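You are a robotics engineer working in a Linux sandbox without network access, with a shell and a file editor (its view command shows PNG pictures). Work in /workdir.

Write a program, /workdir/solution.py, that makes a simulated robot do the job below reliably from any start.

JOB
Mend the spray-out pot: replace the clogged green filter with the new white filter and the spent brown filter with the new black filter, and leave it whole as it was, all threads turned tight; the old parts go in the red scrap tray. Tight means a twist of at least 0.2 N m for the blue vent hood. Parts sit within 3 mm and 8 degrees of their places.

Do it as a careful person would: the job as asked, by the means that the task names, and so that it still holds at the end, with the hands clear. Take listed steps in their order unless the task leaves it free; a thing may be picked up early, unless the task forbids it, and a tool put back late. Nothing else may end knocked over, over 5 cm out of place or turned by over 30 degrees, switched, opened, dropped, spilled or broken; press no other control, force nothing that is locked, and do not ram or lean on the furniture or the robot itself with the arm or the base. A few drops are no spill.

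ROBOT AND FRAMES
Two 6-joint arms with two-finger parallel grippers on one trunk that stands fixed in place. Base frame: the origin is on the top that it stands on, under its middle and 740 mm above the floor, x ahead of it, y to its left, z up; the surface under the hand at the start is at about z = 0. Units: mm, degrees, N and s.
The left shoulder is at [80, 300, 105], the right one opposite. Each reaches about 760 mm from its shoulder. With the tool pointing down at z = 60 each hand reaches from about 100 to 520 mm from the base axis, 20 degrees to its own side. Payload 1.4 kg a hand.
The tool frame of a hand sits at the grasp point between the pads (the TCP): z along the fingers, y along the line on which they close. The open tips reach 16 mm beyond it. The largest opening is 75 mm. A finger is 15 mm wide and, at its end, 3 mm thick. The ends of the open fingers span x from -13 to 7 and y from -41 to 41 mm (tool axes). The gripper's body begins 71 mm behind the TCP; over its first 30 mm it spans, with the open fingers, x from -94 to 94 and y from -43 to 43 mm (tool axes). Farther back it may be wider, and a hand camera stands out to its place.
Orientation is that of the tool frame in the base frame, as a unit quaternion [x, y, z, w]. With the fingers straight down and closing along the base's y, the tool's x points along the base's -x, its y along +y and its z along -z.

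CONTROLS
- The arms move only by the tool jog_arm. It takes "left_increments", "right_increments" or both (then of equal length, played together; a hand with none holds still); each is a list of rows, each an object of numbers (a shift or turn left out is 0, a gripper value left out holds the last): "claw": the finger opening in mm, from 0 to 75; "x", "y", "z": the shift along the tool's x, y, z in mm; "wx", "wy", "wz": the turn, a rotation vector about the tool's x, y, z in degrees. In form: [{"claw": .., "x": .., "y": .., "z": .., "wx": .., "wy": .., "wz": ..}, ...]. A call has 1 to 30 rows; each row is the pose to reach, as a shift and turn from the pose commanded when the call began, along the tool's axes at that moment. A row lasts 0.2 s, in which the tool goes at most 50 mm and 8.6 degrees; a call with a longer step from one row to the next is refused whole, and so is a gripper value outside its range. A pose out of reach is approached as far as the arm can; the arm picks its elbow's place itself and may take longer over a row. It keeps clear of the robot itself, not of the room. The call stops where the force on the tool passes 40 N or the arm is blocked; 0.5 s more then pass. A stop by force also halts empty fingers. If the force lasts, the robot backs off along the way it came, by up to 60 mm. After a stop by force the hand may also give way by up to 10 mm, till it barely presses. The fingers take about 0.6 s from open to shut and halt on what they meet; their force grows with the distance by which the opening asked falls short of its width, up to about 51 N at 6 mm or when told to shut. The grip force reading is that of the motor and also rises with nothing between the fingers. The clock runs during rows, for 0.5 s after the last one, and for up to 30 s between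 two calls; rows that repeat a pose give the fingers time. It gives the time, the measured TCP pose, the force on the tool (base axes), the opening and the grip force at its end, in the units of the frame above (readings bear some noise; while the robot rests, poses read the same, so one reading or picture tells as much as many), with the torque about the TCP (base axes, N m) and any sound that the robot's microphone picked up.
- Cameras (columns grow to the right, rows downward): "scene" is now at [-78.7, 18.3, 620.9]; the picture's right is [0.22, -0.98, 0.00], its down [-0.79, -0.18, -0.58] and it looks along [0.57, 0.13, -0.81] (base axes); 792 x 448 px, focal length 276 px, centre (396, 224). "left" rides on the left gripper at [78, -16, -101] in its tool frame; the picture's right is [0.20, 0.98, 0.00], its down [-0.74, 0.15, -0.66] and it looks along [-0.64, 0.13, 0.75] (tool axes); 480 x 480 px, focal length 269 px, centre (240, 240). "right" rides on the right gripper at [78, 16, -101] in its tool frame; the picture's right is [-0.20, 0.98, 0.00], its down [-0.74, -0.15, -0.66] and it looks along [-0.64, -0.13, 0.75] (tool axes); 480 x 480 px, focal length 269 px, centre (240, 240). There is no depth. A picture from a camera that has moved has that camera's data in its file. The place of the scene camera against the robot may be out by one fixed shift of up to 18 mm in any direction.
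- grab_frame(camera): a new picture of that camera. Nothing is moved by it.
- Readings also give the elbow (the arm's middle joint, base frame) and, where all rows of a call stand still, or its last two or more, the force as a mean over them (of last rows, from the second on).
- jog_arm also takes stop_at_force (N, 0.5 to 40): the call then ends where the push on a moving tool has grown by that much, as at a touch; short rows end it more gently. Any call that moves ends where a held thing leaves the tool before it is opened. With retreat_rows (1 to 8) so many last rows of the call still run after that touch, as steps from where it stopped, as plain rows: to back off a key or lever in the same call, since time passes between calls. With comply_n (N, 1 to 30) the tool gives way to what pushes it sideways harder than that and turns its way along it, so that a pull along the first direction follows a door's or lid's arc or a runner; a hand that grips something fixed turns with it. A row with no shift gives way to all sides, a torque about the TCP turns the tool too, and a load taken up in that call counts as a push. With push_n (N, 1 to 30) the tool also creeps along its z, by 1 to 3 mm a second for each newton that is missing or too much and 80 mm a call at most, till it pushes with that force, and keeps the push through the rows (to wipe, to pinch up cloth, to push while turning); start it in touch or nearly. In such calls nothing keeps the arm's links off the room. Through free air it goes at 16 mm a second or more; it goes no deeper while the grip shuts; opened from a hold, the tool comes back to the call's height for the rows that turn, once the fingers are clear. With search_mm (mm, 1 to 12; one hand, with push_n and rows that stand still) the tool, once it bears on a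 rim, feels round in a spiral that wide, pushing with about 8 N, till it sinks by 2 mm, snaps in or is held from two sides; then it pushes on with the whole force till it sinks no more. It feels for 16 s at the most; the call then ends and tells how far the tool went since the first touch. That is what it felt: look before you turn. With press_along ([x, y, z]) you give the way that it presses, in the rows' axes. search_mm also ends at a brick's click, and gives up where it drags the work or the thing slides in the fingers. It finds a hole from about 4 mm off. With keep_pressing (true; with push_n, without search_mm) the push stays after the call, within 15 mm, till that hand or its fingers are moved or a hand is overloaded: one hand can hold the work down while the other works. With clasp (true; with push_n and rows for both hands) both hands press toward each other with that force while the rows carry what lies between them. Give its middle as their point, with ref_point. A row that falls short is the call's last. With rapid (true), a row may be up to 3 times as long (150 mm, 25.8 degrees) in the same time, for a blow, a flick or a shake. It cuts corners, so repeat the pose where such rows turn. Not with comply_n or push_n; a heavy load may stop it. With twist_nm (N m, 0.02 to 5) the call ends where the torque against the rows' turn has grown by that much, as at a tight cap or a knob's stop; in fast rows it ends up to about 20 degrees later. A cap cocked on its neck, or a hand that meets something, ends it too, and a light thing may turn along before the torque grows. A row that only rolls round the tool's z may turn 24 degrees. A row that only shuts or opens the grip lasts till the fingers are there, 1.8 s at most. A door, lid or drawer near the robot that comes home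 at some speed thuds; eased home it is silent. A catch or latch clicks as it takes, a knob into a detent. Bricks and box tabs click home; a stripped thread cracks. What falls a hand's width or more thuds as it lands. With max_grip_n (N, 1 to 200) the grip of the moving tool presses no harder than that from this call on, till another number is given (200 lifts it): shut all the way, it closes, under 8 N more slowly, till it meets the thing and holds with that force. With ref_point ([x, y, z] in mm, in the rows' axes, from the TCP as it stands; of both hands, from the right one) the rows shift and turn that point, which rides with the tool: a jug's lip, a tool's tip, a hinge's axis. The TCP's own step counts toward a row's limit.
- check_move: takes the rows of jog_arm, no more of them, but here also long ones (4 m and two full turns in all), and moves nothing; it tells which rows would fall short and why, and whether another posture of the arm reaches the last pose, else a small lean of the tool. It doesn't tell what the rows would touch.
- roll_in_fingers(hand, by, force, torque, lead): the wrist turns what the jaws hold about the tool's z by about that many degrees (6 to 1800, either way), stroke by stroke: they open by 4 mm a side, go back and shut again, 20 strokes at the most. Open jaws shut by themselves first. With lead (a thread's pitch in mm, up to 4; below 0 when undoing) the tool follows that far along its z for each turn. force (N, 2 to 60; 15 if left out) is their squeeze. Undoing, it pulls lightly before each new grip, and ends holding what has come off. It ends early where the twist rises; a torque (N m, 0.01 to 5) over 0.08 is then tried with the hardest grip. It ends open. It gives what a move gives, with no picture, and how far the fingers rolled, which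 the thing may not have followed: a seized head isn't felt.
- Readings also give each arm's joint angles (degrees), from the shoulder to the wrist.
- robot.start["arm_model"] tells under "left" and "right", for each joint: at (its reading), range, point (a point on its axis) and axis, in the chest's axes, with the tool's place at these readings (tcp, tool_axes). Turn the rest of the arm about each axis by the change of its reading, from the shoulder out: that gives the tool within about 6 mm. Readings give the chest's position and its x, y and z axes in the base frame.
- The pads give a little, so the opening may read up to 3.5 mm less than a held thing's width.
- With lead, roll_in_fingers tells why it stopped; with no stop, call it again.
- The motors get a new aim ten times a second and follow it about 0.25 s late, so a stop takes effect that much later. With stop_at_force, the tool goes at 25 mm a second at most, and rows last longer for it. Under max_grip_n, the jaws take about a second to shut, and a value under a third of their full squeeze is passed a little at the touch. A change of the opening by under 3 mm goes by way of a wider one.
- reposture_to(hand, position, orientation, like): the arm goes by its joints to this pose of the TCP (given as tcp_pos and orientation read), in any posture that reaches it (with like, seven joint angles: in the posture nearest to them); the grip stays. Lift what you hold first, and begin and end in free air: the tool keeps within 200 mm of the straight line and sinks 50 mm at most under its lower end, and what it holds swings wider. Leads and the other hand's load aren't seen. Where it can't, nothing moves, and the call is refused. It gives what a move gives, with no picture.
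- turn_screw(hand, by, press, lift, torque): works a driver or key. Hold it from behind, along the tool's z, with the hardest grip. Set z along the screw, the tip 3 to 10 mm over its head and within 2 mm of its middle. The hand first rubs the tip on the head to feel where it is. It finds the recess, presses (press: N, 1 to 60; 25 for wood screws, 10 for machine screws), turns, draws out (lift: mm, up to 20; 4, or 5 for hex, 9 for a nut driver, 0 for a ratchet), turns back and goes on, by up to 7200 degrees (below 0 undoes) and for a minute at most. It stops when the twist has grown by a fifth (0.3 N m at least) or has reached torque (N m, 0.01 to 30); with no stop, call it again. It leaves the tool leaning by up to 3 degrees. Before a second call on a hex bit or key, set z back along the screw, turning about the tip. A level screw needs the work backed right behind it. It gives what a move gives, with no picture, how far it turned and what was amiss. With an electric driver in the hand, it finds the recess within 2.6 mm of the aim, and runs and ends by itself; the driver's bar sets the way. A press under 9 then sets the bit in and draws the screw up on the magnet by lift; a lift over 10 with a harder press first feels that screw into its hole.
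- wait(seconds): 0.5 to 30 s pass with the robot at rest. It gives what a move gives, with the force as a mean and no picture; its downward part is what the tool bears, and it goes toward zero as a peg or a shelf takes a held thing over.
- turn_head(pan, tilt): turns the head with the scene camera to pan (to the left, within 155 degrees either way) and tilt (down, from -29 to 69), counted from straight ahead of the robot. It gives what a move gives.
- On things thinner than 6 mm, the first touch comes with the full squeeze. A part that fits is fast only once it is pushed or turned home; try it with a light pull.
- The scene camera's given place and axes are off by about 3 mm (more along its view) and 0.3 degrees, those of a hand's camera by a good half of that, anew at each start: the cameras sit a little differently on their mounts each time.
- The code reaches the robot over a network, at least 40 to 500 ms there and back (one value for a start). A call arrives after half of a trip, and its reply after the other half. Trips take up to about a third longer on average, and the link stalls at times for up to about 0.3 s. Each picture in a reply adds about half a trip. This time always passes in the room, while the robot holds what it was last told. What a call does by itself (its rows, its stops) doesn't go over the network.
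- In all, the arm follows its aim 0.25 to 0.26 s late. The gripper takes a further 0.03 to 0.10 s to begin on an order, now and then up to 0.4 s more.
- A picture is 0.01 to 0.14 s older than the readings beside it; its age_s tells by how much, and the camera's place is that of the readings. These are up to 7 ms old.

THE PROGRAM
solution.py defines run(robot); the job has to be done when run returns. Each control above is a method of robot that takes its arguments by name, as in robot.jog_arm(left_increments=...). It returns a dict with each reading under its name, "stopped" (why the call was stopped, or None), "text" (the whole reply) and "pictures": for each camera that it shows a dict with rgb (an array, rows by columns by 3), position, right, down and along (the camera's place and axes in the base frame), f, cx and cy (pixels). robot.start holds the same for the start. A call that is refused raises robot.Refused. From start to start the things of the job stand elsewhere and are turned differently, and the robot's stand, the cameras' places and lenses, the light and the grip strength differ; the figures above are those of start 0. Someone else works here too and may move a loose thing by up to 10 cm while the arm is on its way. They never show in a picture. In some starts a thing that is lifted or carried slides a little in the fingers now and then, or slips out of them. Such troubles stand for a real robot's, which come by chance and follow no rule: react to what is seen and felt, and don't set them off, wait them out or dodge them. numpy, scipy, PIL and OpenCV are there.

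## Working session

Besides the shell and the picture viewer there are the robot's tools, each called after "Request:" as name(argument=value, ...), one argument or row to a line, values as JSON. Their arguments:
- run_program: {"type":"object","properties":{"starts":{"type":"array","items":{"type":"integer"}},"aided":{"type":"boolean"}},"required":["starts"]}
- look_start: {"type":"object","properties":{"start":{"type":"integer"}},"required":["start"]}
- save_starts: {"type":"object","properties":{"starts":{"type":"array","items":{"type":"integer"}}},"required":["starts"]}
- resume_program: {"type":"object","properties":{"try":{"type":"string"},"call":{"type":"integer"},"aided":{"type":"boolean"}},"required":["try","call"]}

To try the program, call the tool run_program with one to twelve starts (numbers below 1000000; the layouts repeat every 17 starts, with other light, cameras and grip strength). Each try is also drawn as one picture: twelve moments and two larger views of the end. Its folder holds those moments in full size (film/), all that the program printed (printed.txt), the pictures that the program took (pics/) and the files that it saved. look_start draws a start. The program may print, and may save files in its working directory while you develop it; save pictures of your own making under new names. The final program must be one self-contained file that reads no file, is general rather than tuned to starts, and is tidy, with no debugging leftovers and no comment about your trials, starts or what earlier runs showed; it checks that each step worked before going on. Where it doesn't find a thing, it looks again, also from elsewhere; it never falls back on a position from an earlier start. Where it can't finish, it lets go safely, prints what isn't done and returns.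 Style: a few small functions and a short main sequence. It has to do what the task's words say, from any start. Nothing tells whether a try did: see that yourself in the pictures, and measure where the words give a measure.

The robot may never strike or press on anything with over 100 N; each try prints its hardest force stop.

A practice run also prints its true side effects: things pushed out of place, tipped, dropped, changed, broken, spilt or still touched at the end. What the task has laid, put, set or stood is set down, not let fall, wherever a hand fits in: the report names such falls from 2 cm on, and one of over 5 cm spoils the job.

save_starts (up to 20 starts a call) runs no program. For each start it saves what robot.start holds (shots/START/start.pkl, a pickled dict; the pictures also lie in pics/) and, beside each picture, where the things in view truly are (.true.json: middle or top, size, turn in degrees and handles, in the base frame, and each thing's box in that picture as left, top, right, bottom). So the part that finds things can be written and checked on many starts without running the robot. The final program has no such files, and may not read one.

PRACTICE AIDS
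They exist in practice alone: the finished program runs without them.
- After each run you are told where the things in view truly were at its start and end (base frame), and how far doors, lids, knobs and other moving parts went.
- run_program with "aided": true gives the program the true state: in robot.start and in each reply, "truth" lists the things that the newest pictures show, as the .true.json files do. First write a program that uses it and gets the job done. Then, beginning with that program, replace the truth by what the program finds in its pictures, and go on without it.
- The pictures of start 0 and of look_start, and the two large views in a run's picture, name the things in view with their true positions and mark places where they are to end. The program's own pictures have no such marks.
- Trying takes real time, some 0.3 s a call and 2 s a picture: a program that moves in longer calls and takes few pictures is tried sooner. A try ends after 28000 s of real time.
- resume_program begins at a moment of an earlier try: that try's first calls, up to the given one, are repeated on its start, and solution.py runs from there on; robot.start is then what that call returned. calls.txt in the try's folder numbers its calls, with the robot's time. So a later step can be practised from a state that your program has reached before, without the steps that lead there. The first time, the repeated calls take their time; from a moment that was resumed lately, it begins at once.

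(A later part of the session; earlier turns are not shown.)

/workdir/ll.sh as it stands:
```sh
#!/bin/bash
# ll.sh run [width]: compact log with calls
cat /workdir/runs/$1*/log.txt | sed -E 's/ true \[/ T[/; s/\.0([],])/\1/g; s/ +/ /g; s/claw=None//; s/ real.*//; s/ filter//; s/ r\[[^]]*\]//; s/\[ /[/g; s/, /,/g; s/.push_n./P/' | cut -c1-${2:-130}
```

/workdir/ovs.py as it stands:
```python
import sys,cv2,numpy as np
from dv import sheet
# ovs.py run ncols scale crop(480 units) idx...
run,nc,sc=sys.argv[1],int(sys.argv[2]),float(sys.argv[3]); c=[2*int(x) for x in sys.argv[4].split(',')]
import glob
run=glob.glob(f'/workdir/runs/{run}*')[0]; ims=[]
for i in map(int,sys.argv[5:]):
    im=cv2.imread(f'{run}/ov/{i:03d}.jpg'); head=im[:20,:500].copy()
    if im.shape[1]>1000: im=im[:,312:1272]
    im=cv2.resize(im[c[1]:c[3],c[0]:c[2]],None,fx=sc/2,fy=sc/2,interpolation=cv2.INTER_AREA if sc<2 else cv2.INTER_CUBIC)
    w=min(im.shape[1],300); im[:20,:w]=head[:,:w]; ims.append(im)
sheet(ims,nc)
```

Request:
run_program(
  starts=[8,9,10,12,15,0,1,14,6,4],
  aided=true,
)

```text
start 8: the program ran to its end; ended at 521 s after 302 calls; force stops 0; side effects: none; picture: runs/019_start8/film.png
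truly, at the start (base frame, mm): spray-out pot middle [253.0, -16.0, 71.0], turned -72.0 degrees; white filter middle [447.0, 363.0, 8.0], turned 13.0 degrees; black filter middle [212.0, 211.0, 14.0], turned 46.0 degrees; blue vent hood middle [264.0, -51.0, 121.0], turned -72.0 degrees; scrap tray top [241.0, -248.0, 4.0], turned -81.0 degrees; filter board middle [296.0, 224.0, 7.0], turned -106.0 degrees; red scrap tray middle [241.0, -248.0, 11.0], turned -81.0 degrees; red bead middle [318.0, -458.0, 7.0], turned -89.0 degrees; spray-out pot leaflet middle [543.0, -111.0, 133.0], turned -102.0 degrees
truly, at the end (base frame, mm): spray-out pot middle [253.0, -16.0, 71.0], turned -72.0 degrees; white filter middle [264.0, -51.0, 114.0], turned -55.0 degrees; black filter middle [264.0, -52.0, 130.0], turned -40.0 degrees; blue vent hood middle [265.0, -51.0, 121.0], turned 9.0 degrees; clogged green filter middle [235.0, -206.0, 12.0], turned -51.0 degrees; spent brown filter middle [248.0, -290.0, 12.0], turned -150.0 degrees; scrap tray top [241.0, -248.0, 4.0], turned -81.0 degrees; red scrap tray middle [241.0, -248.0, 11.0], turned -81.0 degrees; filter board middle [296.0, 224.0, 7.0], turned -106.0 degrees; red bead middle [318.0, -458.0, 7.0], turned -89.0 degrees; spray-out pot leaflet middle [543.0, -111.0, 133.0], turned -102.0 degrees; brass key peg middle [-42.0, -118.0, 11.0], turned -89.0 degrees
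The pot is mended.

start 9: the program ran to its end; ended at 652 s after 310 calls; force stops 0; side effects: none; picture: runs/019_start9/film.png
truly, at the start (base frame, mm): spray-out pot middle [180.0, 24.0, 71.0], turned -52.0 degrees; white filter middle [364.0, 232.0, 13.0], turned 114.0 degrees; black filter middle [207.0, 251.0, 14.0], turned -6.0 degrees; blue vent hood middle [202.0, -6.0, 121.0], turned -52.0 degrees; scrap tray top [260.0, -193.0, 4.0], turned -92.0 degrees; filter board middle [284.0, 243.0, 7.0], turned -92.0 degrees; red scrap tray middle [260.0, -193.0, 11.0], turned -92.0 degrees; red bead middle [318.0, -458.0, 7.0], turned -89.0 degrees; spray-out pot leaflet middle [556.0, -18.0, 133.0], turned -92.0 degrees
truly, at the end (base frame, mm): spray-out pot middle [181.0, 23.0, 71.0], turned -51.0 degrees; white filter middle [204.0, -5.0, 114.0], turned 72.0 degrees; black filter middle [204.0, -5.0, 130.0], turned -127.0 degrees; blue vent hood middle [204.0, -5.0, 121.0], turned 57.0 degrees; clogged green filter middle [259.0, -229.0, 12.0], turned -65.0 degrees; spent brown filter middle [262.0, -154.0, 12.0], turned -66.0 degrees; scrap tray top [260.0, -193.0, 4.0], turned -92.0 degrees; filter board middle [284.0, 243.0, 7.0], turned -92.0 degrees; red scrap tray middle [260.0, -193.0, 11.0], turned -92.0 degrees; red bead middle [318.0, -458.0, 7.0], turned -89.0 degrees; brass key peg middle [-42.0, -118.0, 11.0], turned -89.0 degrees; spray-out pot leaflet middle [556.0, -18.0, 133.0], turned -92.0 degrees
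The pot is mended.

start 10: the program ran to its end; ended at 554 s after 302 calls; force stops 0; side effects: none; picture: runs/019_start10/film.png
truly, at the start (base frame, mm): spray-out pot middle [323.0, -2.0, 71.0], turned -97.0 degrees; white filter middle [180.0, 211.0, 8.0], turned -132.0 degrees; black filter middle [364.0, 150.0, 15.0], turned 94.0 degrees; blue vent hood middle [318.0, -39.0, 121.0], turned -97.0 degrees; scrap tray top [311.0, -246.0, 4.0], turned -68.0 degrees; filter board middle [310.0, 239.0, 7.0], turned -94.0 degrees; red scrap tray middle [311.0, -246.0, 11.0], turned -68.0 degrees; red bead middle [318.0, -458.0, 7.0], turned -89.0 degrees; spray-out pot leaflet middle [530.0, -30.0, 133.0], turned -93.0 degrees
truly, at the end (base frame, mm): spray-out pot middle [323.0, -2.0, 71.0], turned -97.0 degrees; white filter middle [319.0, -40.0, 114.0], turned 168.0 degrees; black filter middle [318.0, -38.0, 130.0], turned 69.0 degrees; blue vent hood middle [319.0, -39.0, 121.0], turned 26.0 degrees; clogged green filter middle [297.0, -213.0, 12.0], turned -171.0 degrees; spent brown filter middle [326.0, -286.0, 12.0], turned -171.0 degrees; scrap tray top [311.0, -247.0, 4.0], turned -68.0 degrees; red scrap tray middle [311.0, -247.0, 11.0], turned -68.0 degrees; filter board middle [310.0, 239.0, 7.0], turned -94.0 degrees; red bead middle [318.0, -458.0, 7.0], turned -89.0 degrees; spray-out pot leaflet middle [530.0, -30.0, 133.0], turned -93.0 degrees; brass key peg middle [-42.0, -118.0, 11.0], turned -89.0 degrees
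The pot is mended.

start 12: the program ran to its end; ended at 631 s after 359 calls; force stops 0; side effects: none; picture: runs/019_start12/film.png
truly, at the start (base frame, mm): spray-out pot middle [204.0, -68.0, 71.0], turned -55.0 degrees; white filter middle [308.0, 275.0, 17.0], turned -164.0 degrees; black filter middle [121.0, 116.0, 8.0], turned 126.0 degrees; blue vent hood middle [225.0, -99.0, 121.0], turned -55.0 degrees; scrap tray top [266.0, -290.0, 4.0], turned -99.0 degrees; red scrap tray middle [266.0, -290.0, 11.0], turned -99.0 degrees; filter board middle [310.0, 193.0, 7.0], turned -84.0 degrees; spray-out pot leaflet middle [509.0, -86.0, 133.0], turned -94.0 degrees
truly, at the end (base frame, mm): spray-out pot middle [204.0, -68.0, 71.0], turned -55.0 degrees; white filter middle [226.0, -99.0, 114.0], turned 114.0 degrees; blue vent hood middle [226.0, -98.0, 121.0], turned -44.0 degrees; clogged green filter middle [262.0, -334.0, 12.0], turned -173.0 degrees; spent brown filter middle [274.0, -252.0, 12.0], turned -69.0 degrees; scrap tray top [266.0, -291.0, 4.0], turned -99.0 degrees; red scrap tray middle [266.0, -291.0, 11.0], turned -99.0 degrees; filter board middle [310.0, 193.0, 7.0], turned -84.0 degrees; red bead middle [318.0, -508.0, 7.0], turned -89.0 degrees; spray-out pot leaflet middle [509.0, -86.0, 133.0], turned -94.0 degrees
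The pot is mended.

start 15: the program ran to its end; ended at 710 s after 320 calls; force stops 0; side effects: none; picture: runs/019_start15/film.png
truly, at the start (base frame, mm): spray-out pot middle [212.0, -39.0, 71.0], turned -109.0 degrees; white filter middle [219.0, 109.0, 8.0], turned 73.0 degrees; black filter middle [382.0, 216.0, 8.0], turned -149.0 degrees; blue vent hood middle [200.0, -74.0, 121.0], turned -109.0 degrees; scrap tray top [243.0, -289.0, 4.0], turned -65.0 degrees; filter board middle [249.0, 262.0, 7.0], turned -95.0 degrees; red scrap tray middle [243.0, -289.0, 11.0], turned -65.0 degrees; red bead middle [318.0, -458.0, 7.0], turned -89.0 degrees; spray-out pot leaflet middle [527.0, -48.0, 133.0], turned -90.0 degrees
truly, at the end (base frame, mm): spray-out pot middle [212.0, -39.0, 71.0], turned -108.0 degrees; blue vent hood middle [200.0, -74.0, 121.0], turned 36.0 degrees; clogged green filter middle [229.0, -266.0, 12.0], turned -178.0 degrees; spent brown filter middle [262.0, -336.0, 12.0], turned 178.0 degrees; scrap tray top [243.0, -298.0, 4.0], turned -66.0 degrees; red scrap tray middle [243.0, -298.0, 11.0], turned -66.0 degrees; filter board middle [249.0, 262.0, 7.0], turned -95.0 degrees; red bead middle [318.0, -458.0, 7.0], turned -89.0 degrees; spray-out pot leaflet middle [527.0, -48.0, 133.0], turned -90.0 degrees
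The pot is mended.

start 0: the program ran to its end; ended at 702 s after 491 calls; force stops 0; side effects: none; picture: runs/019_start0/film.png
truly, at the start (base frame, mm): spray-out pot middle [298.0, 1.0, 71.0], turned -112.0 degrees; white filter middle [339.0, 387.0, 8.0], turned -113.0 degrees; black filter middle [302.0, 286.0, 15.0], turned -75.0 degrees; blue vent hood middle [283.0, -34.0, 121.0], turned -112.0 degrees; scrap tray top [307.0, -239.0, 4.0], turned -105.0 degrees; red scrap tray middle [307.0, -239.0, 11.0], turned -105.0 degrees; red bead middle [318.0, -458.0, 7.0], turned -89.0 degrees; filter board middle [224.0, 218.0, 7.0], turned -97.0 degrees; spray-out pot leaflet middle [545.0, -26.0, 133.0], turned -86.0 degrees
truly, at the end (base frame, mm): spray-out pot middle [298.0, 4.0, 71.0], turned -119.0 degrees; white filter middle [280.0, -30.0, 114.0], turned 169.0 degrees; black filter middle [280.0, -29.0, 130.0], turned -131.0 degrees; blue vent hood middle [280.0, -29.0, 121.0], turned 7.0 degrees; clogged green filter middle [306.0, -280.0, 12.0], turned -124.0 degrees; spent brown filter middle [322.0, -210.0, 12.0], turned -128.0 degrees; scrap tray top [312.0, -245.0, 4.0], turned -104.0 degrees; red scrap tray middle [312.0, -245.0, 11.0], turned -104.0 degrees; filter board middle [224.0, 218.0, 7.0], turned -97.0 degrees; red bead middle [318.0, -458.0, 7.0], turned -89.0 degrees; spray-out pot leaflet middle [545.0, -26.0, 133.0], turned -86.0 degrees; brass key peg middle [-42.0, -118.0, 11.0], turned -89.0 degrees
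The pot is mended.

start 1: the program ran to its end; ended at 635 s after 310 calls; force stops 0; side effects: none; picture: runs/019_start1/film.png
truly, at the start (base frame, mm): spray-out pot middle [317.0, 22.0, 71.0], turned -51.0 degrees; white filter middle [408.0, 273.0, 8.0], turned 105.0 degrees; black filter middle [368.0, 372.0, 8.0], turned 111.0 degrees; blue vent hood middle [341.0, -6.0, 121.0], turned -51.0 degrees; scrap tray top [286.0, -233.0, 4.0], turned -107.0 degrees; red scrap tray middle [286.0, -233.0, 11.0], turned -107.0 degrees; filter board middle [282.0, 234.0, 7.0], turned -90.0 degrees; red bead middle [318.0, -458.0, 7.0], turned -89.0 degrees; spray-out pot leaflet middle [548.0, 23.0, 133.0], turned -90.0 degrees
truly, at the end (base frame, mm): spray-out pot middle [319.0, 24.0, 71.0], turned -52.0 degrees; blue vent hood middle [341.0, -6.0, 121.0], turned 66.0 degrees; clogged green filter middle [277.0, -267.0, 12.0], turned -86.0 degrees; spent brown filter middle [305.0, -193.0, 12.0], turned -74.0 degrees; scrap tray top [286.0, -233.0, 4.0], turned -107.0 degrees; red scrap tray middle [286.0, -233.0, 11.0], turned -107.0 degrees; filter board middle [282.0, 234.0, 7.0], turned -90.0 degrees; red bead middle [318.0, -458.0, 7.0], turned -89.0 degrees; spray-out pot leaflet middle [548.0, 23.0, 133.0], turned -90.0 degrees
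The pot is mended.

start 14: the program ran to its end; ended at 629 s after 299 calls; force stops 0; side effects: none; picture: runs/019_start14/film.png
truly, at the start (base frame, mm): spray-out pot middle [312.0, 43.0, 71.0], turned -53.0 degrees; white filter middle [409.0, 372.0, 8.0], turned -150.0 degrees; blue vent hood middle [334.0, 13.0, 121.0], turned -53.0 degrees; scrap tray top [226.0, -200.0, 4.0], turned -105.0 degrees; red bead middle [318.0, -408.0, 7.0], turned -89.0 degrees; filter board middle [219.0, 274.0, 7.0], turned -102.0 degrees; red scrap tray middle [226.0, -200.0, 11.0], turned -105.0 degrees; spray-out pot leaflet middle [559.0, 71.0, 133.0], turned -90.0 degrees
truly, at the end (base frame, mm): spray-out pot middle [313.0, 44.0, 71.0], turned -54.0 degrees; blue vent hood middle [334.0, 14.0, 121.0], turned 65.0 degrees; clogged green filter middle [215.0, -237.0, 12.0], turned -47.0 degrees; spent brown filter middle [239.0, -163.0, 12.0], turned -67.0 degrees; scrap tray top [227.0, -200.0, 4.0], turned -105.0 degrees; filter board middle [219.0, 274.0, 7.0], turned -102.0 degrees; red scrap tray middle [227.0, -200.0, 11.0], turned -105.0 degrees; red bead middle [318.0, -408.0, 7.0], turned -89.0 degrees; spray-out pot leaflet middle [559.0, 71.0, 133.0], turned -90.0 degrees; brass key peg middle [-42.0, -68.0, 11.0], turned -89.0 degrees
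The pot is mended.

start 6: the program ran to its end; ended at 699 s after 460 calls; force stops 0; side effects: none; picture: runs/019_start6/film.png
truly, at the start (base frame, mm): spray-out pot middle [202.0, -85.0, 71.0], turned -80.0 degrees; white filter middle [199.0, 104.0, 13.0], turned -82.0 degrees; black filter middle [340.0, 14.0, 8.0], turned 60.0 degrees; blue vent hood middle [208.0, -122.0, 121.0], turned -80.0 degrees; scrap tray top [266.0, -305.0, 4.0], turned -60.0 degrees; red scrap tray middle [266.0, -305.0, 11.0], turned -60.0 degrees; filter board middle [233.0, 200.0, 7.0], turned -102.0 degrees; spray-out pot leaflet middle [521.0, -38.0, 133.0], turned -86.0 degrees
truly, at the end (base frame, mm): spray-out pot middle [202.0, -85.0, 71.0], turned -80.0 degrees; blue vent hood middle [208.0, -122.0, 121.0], turned -18.0 degrees; clogged green filter middle [247.0, -276.0, 12.0], turned -147.0 degrees; spent brown filter middle [292.0, -342.0, 12.0], turned -138.0 degrees; scrap tray top [266.0, -305.0, 4.0], turned -60.0 degrees; red scrap tray middle [266.0, -305.0, 11.0], turned -60.0 degrees; filter board middle [233.0, 200.0, 7.0], turned -102.0 degrees; red bead middle [268.0, -508.0, 7.0], turned -89.0 degrees; spray-out pot leaflet middle [521.0, -38.0, 133.0], turned -86.0 degrees; brass key peg middle [-92.0, -168.0, 11.0], turned -89.0 degrees
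the white filter is not where it was
The pot is mended.

start 4: the program ran to its end; ended at 662 s after 417 calls; force stops 0; side effects: none; picture: runs/019_start4/film.png
truly, at the start (base frame, mm): spray-out pot middle [338.0, -11.0, 71.0], turned -93.0 degrees; white filter middle [220.0, -6.0, 8.0], turned 33.0 degrees; black filter middle [272.0, 343.0, 8.0], turned 1.0 degrees; blue vent hood middle [337.0, -48.0, 121.0], turned -93.0 degrees; scrap tray top [289.0, -247.0, 4.0], turned -86.0 degrees; red scrap tray middle [289.0, -247.0, 11.0], turned -86.0 degrees; filter board middle [301.0, 190.0, 7.0], turned -91.0 degrees; spray-out pot leaflet middle [582.0, -57.0, 133.0], turned -89.0 degrees
truly, at the end (base frame, mm): spray-out pot middle [339.0, -10.0, 71.0], turned -95.0 degrees; white filter middle [336.0, -46.0, 114.0], turned 10.0 degrees; black filter middle [336.0, -47.0, 130.0], turned -71.0 degrees; blue vent hood middle [336.0, -47.0, 121.0], turned -19.0 degrees; clogged green filter middle [288.0, -209.0, 12.0], turned -95.0 degrees; spent brown filter middle [300.0, -291.0, 12.0], turned -177.0 degrees; scrap tray top [289.0, -247.0, 4.0], turned -86.0 degrees; red scrap tray middle [289.0, -247.0, 11.0], turned -86.0 degrees; filter board middle [301.0, 190.0, 7.0], turned -91.0 degrees; red bead middle [318.0, -508.0, 7.0], turned -89.0 degrees; brass key peg middle [-42.0, -168.0, 11.0], turned -89.0 degrees; spray-out pot leaflet middle [582.0, -57.0, 133.0], turned -89.0 degrees
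The pot is mended.
```

```bash
cd /workdir; python t_tw.py 019; for s in 0 12 6 4 15; do echo "start $s"; ./ll.sh 019_start$s 150 | grep -n "^==\|!!!" | sed -E 's/== //; s/#.*//' | tr '\n' ';' | tr -d "'" | cut -c1-900; echo; done
```

```text
019_start0 pot [-112, -119] 
     90 [0.07] [0.01] [0.02] [0.04] [0.08] [0.04] [0.06] [0.04] [0.06] [0.08] [0.11] [0.06] [0.08] [0.09] [0.08] [0.06] [0.01] [0.08] [0.07] [0.09] [0.07] [-0.01] [0.02] [0.08] 178(r3) [0.06] [0.1] [0.11] [0.11] [0.07] [0.06] [0.06] [0.05] [0.03] [0.07] [0.03] [0.09] [0.09] [0.07] [0.09] [0.08] [0.08] [0.09] [0.09] [0.13] [0.06] [-0.02] [0.09] [0.13] 265(r3) [0.06] [0.03] [0.06] [0.03] [0.06] [0.06] [0.08] [0.08] [0.04] [0.01] [0.04] [0.08] [0.08] [0.09] [0.08] [0.06] [0.08] [0.03] [0.05] [0.05] [0.05] [0.1] [0.09] [0.05] 354(r3) [0.04] [0.07] [0.04] [0.03] [0.11] [0.06] [0.08] [0.06] [0.05] [0.08] [0.07] [0.08] [0.11] [0.07] [0.01] [0.06] [-0.02] [0.06] [0.05] [0.09] [0.04] [0.08] [0.07] [0.08] 441(r3) [0.11] [0.07] [0.06] [0.07] [0.09] [0.08] [0.04] [0.06] [0.08] [0.08] [0.03] [0.09] [0.06] [0.09] [0.1] [0.05] [0.12] [0.08] [0.08] [0.08] [0.06] [0.03] [-0.05] [0.07] 527(r3) [0.1] [0.1] [0.06] [0.1] [0.05] [0.06] [0.08] [0.11] [0.03] [0.09] [0.09] [0.06] [0.08] [0.1] [0.08] [0.12] [0.08] [0.06] [0.13] [0.12] [0.0] [0.02] [0.14] [0.07] 614(r2) [0.09] [0.11] [0.08] [0.06] [0.07] [0.07] [0.06] [0.07] [0.09] [0.09] [0.1] [0.07] [0.09] [0.09] [0.09] [0.06] [0.09] [0.08] [0.05] [0.07] [0.09] [0.08] [0.13] [0.17] 702(r3) [0.19] [0.25] [0.28] [0.27] [0.29] [0.36] [0.34] [0.57] 727 !
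019_start1 pot [-51, -50, -52] 
     88 177 266 354 443 531 620 708 [0.3] [0.4] [0.45] [0.4] [0.73] 722 !
019_start10 pot [-97] 
     89 179 267 357 445 533 622 710 [0.31] [0.26] [0.29] [0.63] 721 !
019_start12 pot [-55] 
     88 178 270 360 450 540 629 719 [0.05] [0.04] [0.08] [0.11] [0.06] [0.03] [0.06] [0.06] [0.06] [0.09] [0.06] [0.09] [0.07] [0.06] [0.04] [0.06] [0.06] [0.05] [0.1] [0.09] [0.1] [0.08] [0.01] [0.05] [0.04] 807 [0.09] [0.06] [0.1] [0.11] [0.09] [0.09] [0.06] [0.05] [0.06] [0.04] [0.06] [0.08] [0.06] [0.05] [0.02] [0.05] [0.05] [0.06] [0.09] [0.16] [0.15] [0.22] [0.25] [0.32] [0.36] 895 [0.36] [0.28] [0.66] 901 !
019_start14 pot [-53, -54] 
     89 179 267 356 446 536 624 712 [0.3] [0.35] [0.47] [0.73] 722 !
019_start15 pot [-109, -108] 
     89 181 269 358 447 536 625 713 [0.05] [0.25] [0.29] [0.33] [0.38] [0.43] [0.59] 735 !
019_start4 pot [-93, -95] 
     90 [0.1] [0.07] 178(r22) [0.04] [-0.04] [0.02] [0.04] [0.02] [0.02] [0.11] [0.04] [0.08] [0.05] [0.06] [0.05] [0.04] [0.04] [0.04] [0.08] [0.08] [0.08] [-0.04] [0.05] [0.07] [-0.05] [-0.03] [-0.01] 265(r3) [0.12] [0.05] [0.1] [0.12] [0.08] [0.08] [0.08] [0.07] [0.07] [0.09] [0.03] [0.09] [0.08] [0.06] [0.08] [0.05] [0.08] [0.07] [0.06] [0.05] [0.09] [0.04] [0.06] [0.08] 356(r3) 445 [0.07] 534(r23) [0.04] [0.07] [0.07] [0.1] [0.12] [0.04] [0.09] [0.06] [0.05] [0.1] [0.06] [0.06] [0.09] [0.05] [0.05] [0.09] [0.06] [-0.03] [0.04] [0.08] [0.07] [0.06] [0.04] [0.03] 621(r3) 711 [0.06] [0.1] [0.06] [0.07] [0.09] [0.08] [0.03] [0.08] [0.1] [0.16] [0.21] [0.28] [0.27] [0.34] [0.28] [0.37] [0.42] [0.76] 770 !
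019_start6 pot [-80] ! 
     90 180 [0.03] [0.04] [0.07] [0.07] [0.06] [0.08] [0.06] [0.05] [0.05] [0.05] [0.04] [0.03] [0.03] [0.05] [0.0] [0.09] [-0.01] [0.03] [0.03] [0.05] [0.01] [0.05] [0.05] [0.04] 268(r3) 358 [0.1] [0.05] [0.03] [0.08] [0.08] [0.04] [0.1] [0.07] [0.04] [0.07] [0.06] [0.07] [0.02] [0.05] [0.05] [0.0] [0.05] [0.01] [0.05] [0.03] [0.02] [0.07] [0.05] [0.03] 446(r3) [0.07] [0.05] [-0.04] [0.01] [0.07] [0.08] [0.12] [0.04] [0.04] [0.09] [0.07] [0.06] [0.05] [0.07] [0.05] [0.07] [0.07] [0.08] [0.05] [0.08] [0.08] [-0.01] [0.07] [0.02] 530(r3) [0.04] [0.06] [0.1] [0.09] [0.13] [0.11] [0.09] [0.04] [0.08] [0.07] [0.05] [0.05] [0.04] [0.06] [0.05] [0.02] [0.02] [0.03] [0.03] [0.05] [0.04] [0.02] [0.04] [0.01] 618(r3) [0.05] [0.11] [0.11] [0.04] [0.06] [0.07] [0.09] [0.06] [0.04] [0.03] [0.05] [0.04] [0.04] [0.03] [0.05] [0.04] [0.03] [0.04] [0.04] [0.0] [0.06] [0.06] [0.02] [0.05] 706(r3) [0.05] [0.0] [0.09] [0.0] [0.0] [-0.03] [0.08] [0.05] [0.07] [0.05] [0.08] [0.06] [0.01] [0.08] [0.07] [0.15] [0.25] [0.18] [0.3] [0.27] [0.39] [0.64] 780 !
019_start8 pot [-72] 
     90 178 268 356 446 535 624 712 [0.13] [0.2] [0.26] [0.28] [0.32] [0.4] [0.43] [0.82] 735 !
019_start9 pot [-52, -51] 
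     88 178 266 355 444 533 621 709 [0.13] [0.17] [0.26] [0.27] [0.31] [0.4] [0.38] [0.55] 734 !
start 0
1:survey [] ;16:take_off_hood [] ;17:unscrew [] ;111:free_hands [] ;113:put_down [free spot] ;124:bring [brown,scrap tray] ;125:pick_up [brown] ;141:put_down [scrap tray] ;154:bring [green,scrap tray] ;155:pick_up [green] ;167:put_down [scrap tray] ;180:bring [white,pot] ;181:pick_up [white] ;193:put_down [pot] ;200:put_on_post [white] ;215:bring [black,pot] ;216:pick_up [black] ;227:put_down [pot] ;234:put_on_post [black] ;253:screw_on [] ;254:bring [hood,pot] ;255:pick_up [hood] ;267:put_down [pot] ;274:put_on_post [hood] ;571:free_hands [] ;574:!!! The pot is mended.;

start 12
1:survey [] ;16:take_off_hood [] ;17:unscrew [] ;109:free_hands [] ;111:put_down [free spot] ;122:bring [brown,scrap tray] ;123:pick_up [brown] ;135:put_down [scrap tray] ;148:bring [green,scrap tray] ;149:pick_up [green] ;161:put_down [scrap tray] ;174:bring [white,pot] ;175:pick_up [white] ;187:put_down [pot] ;194:put_on_post [white] ;209:bring [black,pot] ;210:pick_up [black] ;222:put_down [pot] ;229:put_on_post [black] ;244:screw_on [] ;245:bring [hood,pot] ;246:pick_up [hood] ;257:put_down [pot] ;264:put_on_post [hood] ;430:free_hands [] ;433:!!! The pot is mended.;

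start 6
1:survey [] ;16:take_off_hood [] ;17:unscrew [] ;109:free_hands [] ;111:put_down [free spot] ;122:bring [brown,scrap tray] ;123:pick_up [brown] ;135:put_down [scrap tray] ;148:bring [green,scrap tray] ;149:pick_up [green] ;161:put_down [scrap tray] ;174:bring [white,pot] ;175:pick_up [white] ;181:!!! the white is not where it was;182:free_hands [] ;185:bring [white,pot] ;186:pick_up [white] ;204:put_down [pot] ;211:put_on_post [white] ;227:bring [black,pot] ;228:pick_up [black] ;239:put_down [pot] ;246:put_on_post [black] ;266:screw_on [] ;267:bring [hood,pot] ;268:pick_up [hood] ;279:put_down [pot] ;286:put_on_post [hood] ;541:free_hands [] ;544:!!! The pot is mended.;

start 4
1:survey [] ;16:take_off_hood [] ;17:unscrew [] ;113:free_hands [] ;115:put_down [free spot] ;127:bring [brown,scrap tray] ;128:pick_up [brown] ;140:put_down [scrap tray] ;154:bring [green,scrap tray] ;155:pick_up [green] ;167:put_down [scrap tray] ;180:bring [white,pot] ;181:pick_up [white] ;192:put_down [pot] ;199:put_on_post [white] ;219:bring [black,pot] ;220:pick_up [black] ;232:put_down [pot] ;239:put_on_post [black] ;269:screw_on [] ;270:bring [hood,pot] ;271:pick_up [hood] ;283:put_down [pot] ;296:put_on_post [hood] ;504:free_hands [] ;507:!!! The pot is mended.;

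start 15
1:survey [] ;16:take_off_hood [] ;17:unscrew [] ;109:free_hands [] ;111:put_down [free spot] ;122:bring [brown,scrap tray] ;123:pick_up [brown] ;135:put_down [scrap tray] ;148:bring [green,scrap tray] ;149:pick_up [green] ;161:put_down [scrap tray] ;174:bring [white,pot] ;175:pick_up [white] ;190:put_down [pot] ;224:put_on_post [white] ;239:bring [black,pot] ;240:pick_up [black] ;251:put_down [pot] ;258:put_on_post [black] ;273:screw_on [] ;274:bring [hood,pot] ;275:pick_up [hood] ;286:put_down [pot] ;293:put_on_post [hood] ;406:free_hands [] ;409:!!! The pot is mended.;
```

```bash
cd /workdir; ./ll.sh 019_start6 150 | sed -n 175,203p; echo ------; ./ll.sh 019_start15 150 | sed -n '135,147p;161,173p;190,224p'
```

```text
== pick_up ['white'] #140
 #142 t282 r n22 claw=64 p[199.4 97.7 87.5] e[-0.6 -1.3 0.9] F[-1.3,-4.9,-1.7] T[0.04,0.02,0.07] g64.4 
 approach right lean 16 heading 40 rel -30 to [203.6 105.2 5.8]
 v35 #143 white m=0.62 [208.8 100.6 8.2] t[16.7 -2.3] h-0 T[211,92,10] yaw -77.0 tilt 5 tones [12. -2. 6.] rim -7
 #145 t284 r n4  p[205.5 89.1 46.6] e[-0.1 1.3 0.7] F[-0.1,0.2,2] T[-0.1,0,-0.02] g64.4 
 v36 #146 NO white m=0.11 None T[267,32,8] yaw -101.0 tilt 0
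!!! the white is not where it was
== free_hands [] #146
 #147 t286 r n2 claw=75 p[205.4 89. 45.3] e[-0.1 -0.1 -1.3] F[0.6,1.2,-0.8] T[0.03,-0.05,-0.02] g74.9 
 #148 t288 r n6  p[207. 89.5 88.1] e[1.6 0.5 -0.6] F[0.3,2.8,-1.1] T[0.07,-0.03,-0.04] g74.9 
== bring ['white','pot'] #148
== pick_up ['white'] #148
 #150 t290 r n1 claw=64 p[207.1 93.4 91.5] e[0.8 -0.2 2.7] F[0,-0.6,0.2] T[-0.01,-0.03,-0.02] g66.0 
 approach right lean 16 heading 40 rel -30 to [208.8 100.6 8.2]
 v37 #151 white m=0.65 [272.3 27.9 1.2] t[1.7 0.5] h0 T[267,32,8] yaw -101.0 tilt 0 tones [27. -3. 7.] rim 3
 #153 t296 r n10 claw=64 p[266.8 28.6 81.5] e[-2.7 0.3 -1.5] F[0.2,-1.2,-0.6] T[0.01,-0.03,0.06] g67.7 
 approach right lean 20 heading -18 rel -75 to [272.3 27.9 1.2]
 v38 #154 white m=0.63 [275.6 27.1 2.1] t[1.2 -1.1] h-0 T[267,32,8] yaw -101.0 tilt 0 tones [17. 2. 1.] rim -9
 #156 t298 r n4  p[272.7 27.6 42.6] e[0.7 0.3 0.9] F[-0.1,1,1.1] T[-0.02,0.06,-0.01] g63.7 
 v39 #157 white m=0.54 [276. 26.1 0.9] t[-3. -0.3] h-0 T[267,32,8] yaw -101.0 tilt 0 tones [6. 2. 1.] rim -34
 #158 t300 r n2  p[273. 26.5 21.1] e[-0. -1.5 0.5] F[-2.7,-4.3,0.2] T[0.08,0,0.03] g63.7 
 v40 #159 white m=0.55 [273.4 28.2 2.3] t[-1. -0.8] h-0 T[267,32,8] yaw -101.0 tilt 0 tones [-7. 2. 1.] rim -41
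 #160 t301 r n1  p[272.2 26.8 21.1] e[1.9 -2.7 -0.8] F[1.6,1.4,1.5] T[0,0.03,0] g63.7 
 v41 #161 white m=0.56 [272.7 28.9 2.8] t[0.3 0.4] h-0 T[267,32,8] yaw -101.0 tilt 0 tones [-8. 3. 1.] rim -37
 #162 t302 r n1  p[268.7 32.3 21. ] e[-1.3 2.5 -1.6] F[2.8,5.8,-0.5] T[-0.03,-0.04,-0.01] g63.7 
 v42 #163 white m=0.51 [273.5 28.1 3.9] t[1.7 0.3] h-0 T[267,32,8] yaw -101.0 tilt 0 tones [-6. 3. 1.] rim -35
 #164 t305 r n2 claw=0 {'max_grip_n': 15} p[268.7 31.7 21. ] e[-0. -0.6 0. ] F[2.1,4,1.5] T[-0.08,0,-0.02] g44.2 
 held white at [-0. 0. 0.] lean 20.0 side 0.0
 #165 t307 r n8  p[269.2 32.2 83.2] e[0.6 0.5 -0.6] F[-0.7,-2.9,-2.4] T[-0.01,-0.06,0.04] g44.2 
------
== put_down ['scrap tray'] #110
 #112 t249 r n13  p[256.8 -314.1 87.1] e[-3.6 -0.2 1.4] F[3,0.5,0.6] T[0.02,0.06,0.05] g42.9 
 approach right lean 20 heading -19 rel -15 to [263.3 -314.9 4. ]
 v28 #113 held brown m=0.71 [258.7 -315.1 68.8] t[-0.3 1.2] h-19 T[259,-307,78] yaw 179.0 tilt 0 tones [-191. 53. -51.] rim -86
 held brown at [0.2 -0.2 -1.6] lean 21.1 side 0.4
 v28 #113 scrap tray m=-1.00 [245. -300. 0.] t[0. 0.] h-68 T[243,-289,11] yaw -65.0 tilt 0
 #115 t254 r n4  p[259. -334.1 51.4] e[2.8 -1.6 -0.8] F[-0.3,0.7,1.5] T[0,0.04,-0.04] g42.9 
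 #116 t261 r n27  {P: 4} p[258.9 -334. 20.2] e[-0.1 0. -31.2] F[-2,0.6,10.4] T[-0.19,0.02,-0.01] g42.9 
 #117 t264 r n13  {P: 4} p[259.3 -333.9 20.4] e[0.4 0.1 0.2] F[-0.3,0.1,4.8] T[-0.08,0.09,-0.01] g42.9 
 #118 t265 r n2 claw=64 p[259.7 -333.7 22.7] e[0.4 0.2 -1.7] F[-0.9,-0.7,-1.2] T[-0.03,-0.01,-0.01] g63.7 
 #119 t268 r n8  p[261.1 -332.6 83.4] e[1.4 1.1 -0.9] F[-0.7,-0.6,-2.1] T[0.01,-0.05,0.02] g63.7 
 v29 #120 brown m=0.66 [260.6 -344.7 1.5] t[-0.5 1.4] h-19 T[262,-335,12] yaw 178.0 tilt 0 tones [-116. 49. -59.] rim -47
 v29 #120 scrap tray m=-1.00 [245. -310. 0.] t[0. 0.] h-68 T[242,-298,11] yaw -66.0 tilt 0
== put_down ['scrap tray'] #130
 #132 t292 r n14  p[228.3 -274.4 85.6] e[-0.4 1. -0.1] F[1.7,1.3,1.9] T[0.02,0.06,0.05] g42.6 
 approach right lean 20 heading -22 rel -30 to [231.5 -276.6 4. ]
 v33 #133 held green m=0.62 [231.4 -275.6 67.2] t[0.5 0.6] h-22 T[229,-268,76] yaw 176.0 tilt 1 tones [-153. -5. -100.] rim -81
 held green at [-0.8 0. -1. ] lean 20.4 side -0.5
 v33 #133 scrap tray m=-1.00 [240. -305. 0.] t[0. 0.] h-68 T[242,-298,11] yaw -66.0 tilt 0
 #135 t298 r n3  p[224.3 -271.4 53.7] e[1. -1.2 1.2] F[1.7,-0.4,1] T[0.04,0.06,0.03] g41.0 
 #136 t304 r n27  {P: 4} p[224.7 -271.2 22.2] e[0.5 0.2 -31.5] F[-0.2,-0.8,2.3] T[-0.04,0.05,0.02] g41.0 
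 #137 t307 r n13  {P: 4} p[225. -271.3 21.9] e[0.3 -0.1 -0.3] F[-1.8,-0.2,6.5] T[-0.14,-0.02,-0.01] g41.0 
 #138 t309 r n2 claw=64 p[225.4 -270.8 24.7] e[0.4 0.5 -1.2] F[-0.5,0.2,-1.7] T[0.07,0,-0.02] g64.0 
 #139 t311 r n8  p[226.8 -272. 84. ] e[1.3 -1.2 -0.5] F[-1,-0.2,-2.4] T[0,-0.03,-0.02] g64.0 
 v34 #140 green m=0.63 [231.5 -275.5 1.7] t[-0.5 0.7] h-22 T[229,-266,12] yaw -178.0 tilt 0 tones [-89. -6. -84.] rim -52
 v34 #140 scrap tray m=-1.00 [242.5 -307.5 0. ] t[0. 0.] h-68 T[243,-298,11] yaw -66.0 tilt 0
== put_down ['pot'] #154
 #156 t343 l n18  p[203.2 -74.8 187.8] e[-1.9 0.1 0.6] F[-1.5,3.5,-3] T[-0.1,-0.05,0.04] g41.3 
 approach left lean 32 heading -69 rel 0 to [207.1 -80. 106.3]
 v39 #157 held white m=0.60 [205.6 -80.4 171. ] t[-2.3 -1.5] h-69 T[207,-68,170] yaw 94.0 tilt 1 tones [-100. 21. -26.] rim -84
 held white at [-1.3 0.2 -1.6] lean 28.9 side -0.7
 v39 #157 NO pot m=0.18 None T[212,-39,71] yaw -108.0 tilt 0
 v40 #158 held white m=0.57 [205.8 -80.6 171.2] t[-2.3 -1.3] h-68 T[207,-69,170] yaw 94.0 tilt 1 tones [-104. 21. -24.] rim -85
 held white at [-1.6 0.3 -1.7] lean 29.0 side -0.5
 v40 #158 NO pot m=0.19 None T[212,-39,71] yaw -108.0 tilt 0
 v41 #159 pot m=0.59 [205.3 -67.8 108.2] t[0.2 0.6] h-111 T[212,-39,71] yaw -108.0 tilt 0
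 #161 t373 l n1  p[204.1 -63.7 187.5] e[0.6 -1.1 -1.5] F[2.2,-3.7,2.7] T[-0.05,-0.02,0.01] g41.3 
 approach left lean 32 heading -68 rel 0 to [205.3 -67.8 108.2]
 v42 #162 held white m=0.58 [206.6 -69.2 170.1] t[-2.2 -1. ] h-68 T[208,-57,169] yaw 94.0 tilt 1 tones [-95. 19. -23.] rim -84
 held white at [-1. 0.4 -1.2] lean 28.8 side -0.5
 v42 #162 NO pot m=0.20 None T[212,-39,71] yaw -108.0 tilt 0
 v43 #163 held white m=0.61 [206.4 -68.6 170.2] t[-2.1 -1.1] h-68 T[208,-57,169] yaw 94.0 tilt 1 tones [-92. 17. -22.] rim -88
 held white at [-0.5 0.4 -1.6] lean 28.9 side -0.6
 v43 #163 NO pot m=0.22 None T[212,-39,71] yaw -108.0 tilt 0
 v44 #164 pot m=0.59 [205.7 -68. 108.6] t[0.3 0.7] h-109 T[212,-39,71] yaw -108.0 tilt 0
 #166 t405 l n1  p[203.3 -62.2 189.7] e[-0.5 0.6 0.2] F[1,-4.2,2.5] T[0.06,-0.03,0.02] g41.3 
 approach left lean 32 heading -68 rel 0 to [205.7 -68. 108.6]
 v45 #167 held white m=0.59 [206. -67.4 172.4] t[-2.4 -1. ] h-68 T[207,-56,171] yaw 94.0 tilt 1 tones [-96. 21. -26.] rim -89
 held white at [-0.8 0.7 -1.4] lean 28.8 side -0.6
 v45 #167 NO pot m=0.21 None T[212,-39,71] yaw -108.0 tilt 0
 v46 #168 held white m=0.61 [206. -67.2 172.6] t[-2.5 -1. ] h-68 T[208,-55,171] yaw 94.0 tilt 1 tones [-98. 20. -28.] rim -88
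 held white at [-0.7 0.8 -1.6] lean 28.7 side -0.6
 v46 #168 NO pot m=0.19 None T[212,-39,71] yaw -108.0 tilt 0
 v47 #169 pot m=0.58 [206.4 -68.1 109.7] t[0.1 0.4] h-104 T[212,-39,71] yaw -108.0 tilt 0
 #171 t436 l n1  p[204. -62.4 191.7] e[-0.4 0.5 1.1] F[-1.3,2.1,-2.2] T[-0.02,-0.01,0.01] g41.3 
 approach left lean 32 heading -68 rel 0 to [206.4 -68.1 109.7]
 v48 #172 held white m=0.58 [206.8 -68.2 174.6] t[-2.7 -1.4] h-68 T[209,-56,173] yaw 94.0 tilt 0 tones [-98. 21. -30.] rim -98
 held white at [-1.3 0.5 -1.2] lean 28.7 side -0.6
 v48 #172 pot m=0.47 [198.2 -89.4 114.7] t[-1.2 -0.9] h-111 T[212,-39,71] yaw -108.0 tilt 0
 slack left [-0. 0.7 0.6 0.2 0.3 -0.2] pot [195.5 -86.4 106.2] t[0. -0.1] h-111
== put_on_post ['white'] #173
```

```bash
cd /workdir; python ovs.py 019_start15 3 1.2 0,0,480,480 39 42 45 48 49 50; ./ll.sh 019_start15 150 | sed -n '225,238p'
```

```text
 #174 t439 l n2  p[194.5 -82.2 177. ] e[1.4 -0.7 0.3] F[-1.6,4.9,-2.8] T[-0.01,0.01,-0.05] g41.3 
 v49 #175 held white m=0.62 [196.3 -87.2 159.4] t[-0.6 -0.1] h-69 T[202,-76,167] yaw 94.0 tilt 1 tones [-91. 16. -24.] rim -82
 held white at [-1. -0. -1.2] lean 28.6 side -0.4
 v49 #175 pot m=0.45 [195.2 -86.4 106.2] t[0.1 0.1] h-113 T[212,-39,71] yaw -108.0 tilt 0
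 #176 t441 l n1  p[193.1 -79.6 166.2] e[-0.4 2.1 0.4] F[1.2,0.7,1.1] T[0.02,0.01,-0.06] g41.3 
 v50 #177 held white m=0.56 [195.3 -84.8 147.9] t[0.2 0.3] h-68 T[200,-74,155] yaw 94.0 tilt 2 tones [-80. 12. -12.] rim -67
 held white at [-1.1 0.2 -0.4] lean 28.5 side -0.2
 v50 #177 pot m=0.46 [194.9 -86.1 107.1] t[-1.1 -0.1] h-113 T[212,-39,71] yaw -108.0 tilt 0
 #178 t443 l n1  p[192.4 -79.7 160.8] e[-0.1 0.1 -1.5] F[1.6,-4.7,2.9] T[0.11,0.01,0.04] g41.3 
 #179 t448 l n21  {P: 4} p[192.7 -79.8 123.8] e[0.3 -0.1 -37. ] F[-0.9,-0.3,8.5] T[-0.02,-0.02,0] g41.3 
 #180 t450 l n2 claw=64 p[190.7 -80.4 124.5] e[-2. -0.6 -3.3] F[-1.1,2.5,-1.3] T[-0.07,-0.01,-0.06] g64.3 
 #181 t452 l n8  p[192.3 -82.1 185.4] e[1.5 -1.7 -0.2] F[-1.4,3.4,-2.8] T[-0.01,-0.03,0.03] g64.3 
 v51 #182 white m=0.48 [195.3 -85.4 109.1] t[0.9 0.7] h-68 T[201,-75,114] yaw 94.0 tilt 0 tones [-51. 11. -9.] rim -57
 v51 #182 pot m=0.51 [196. -86.3 107.1] t[-1.4 -0.5] h-114 T[212,-39,71] yaw -108.0 tilt 0
```

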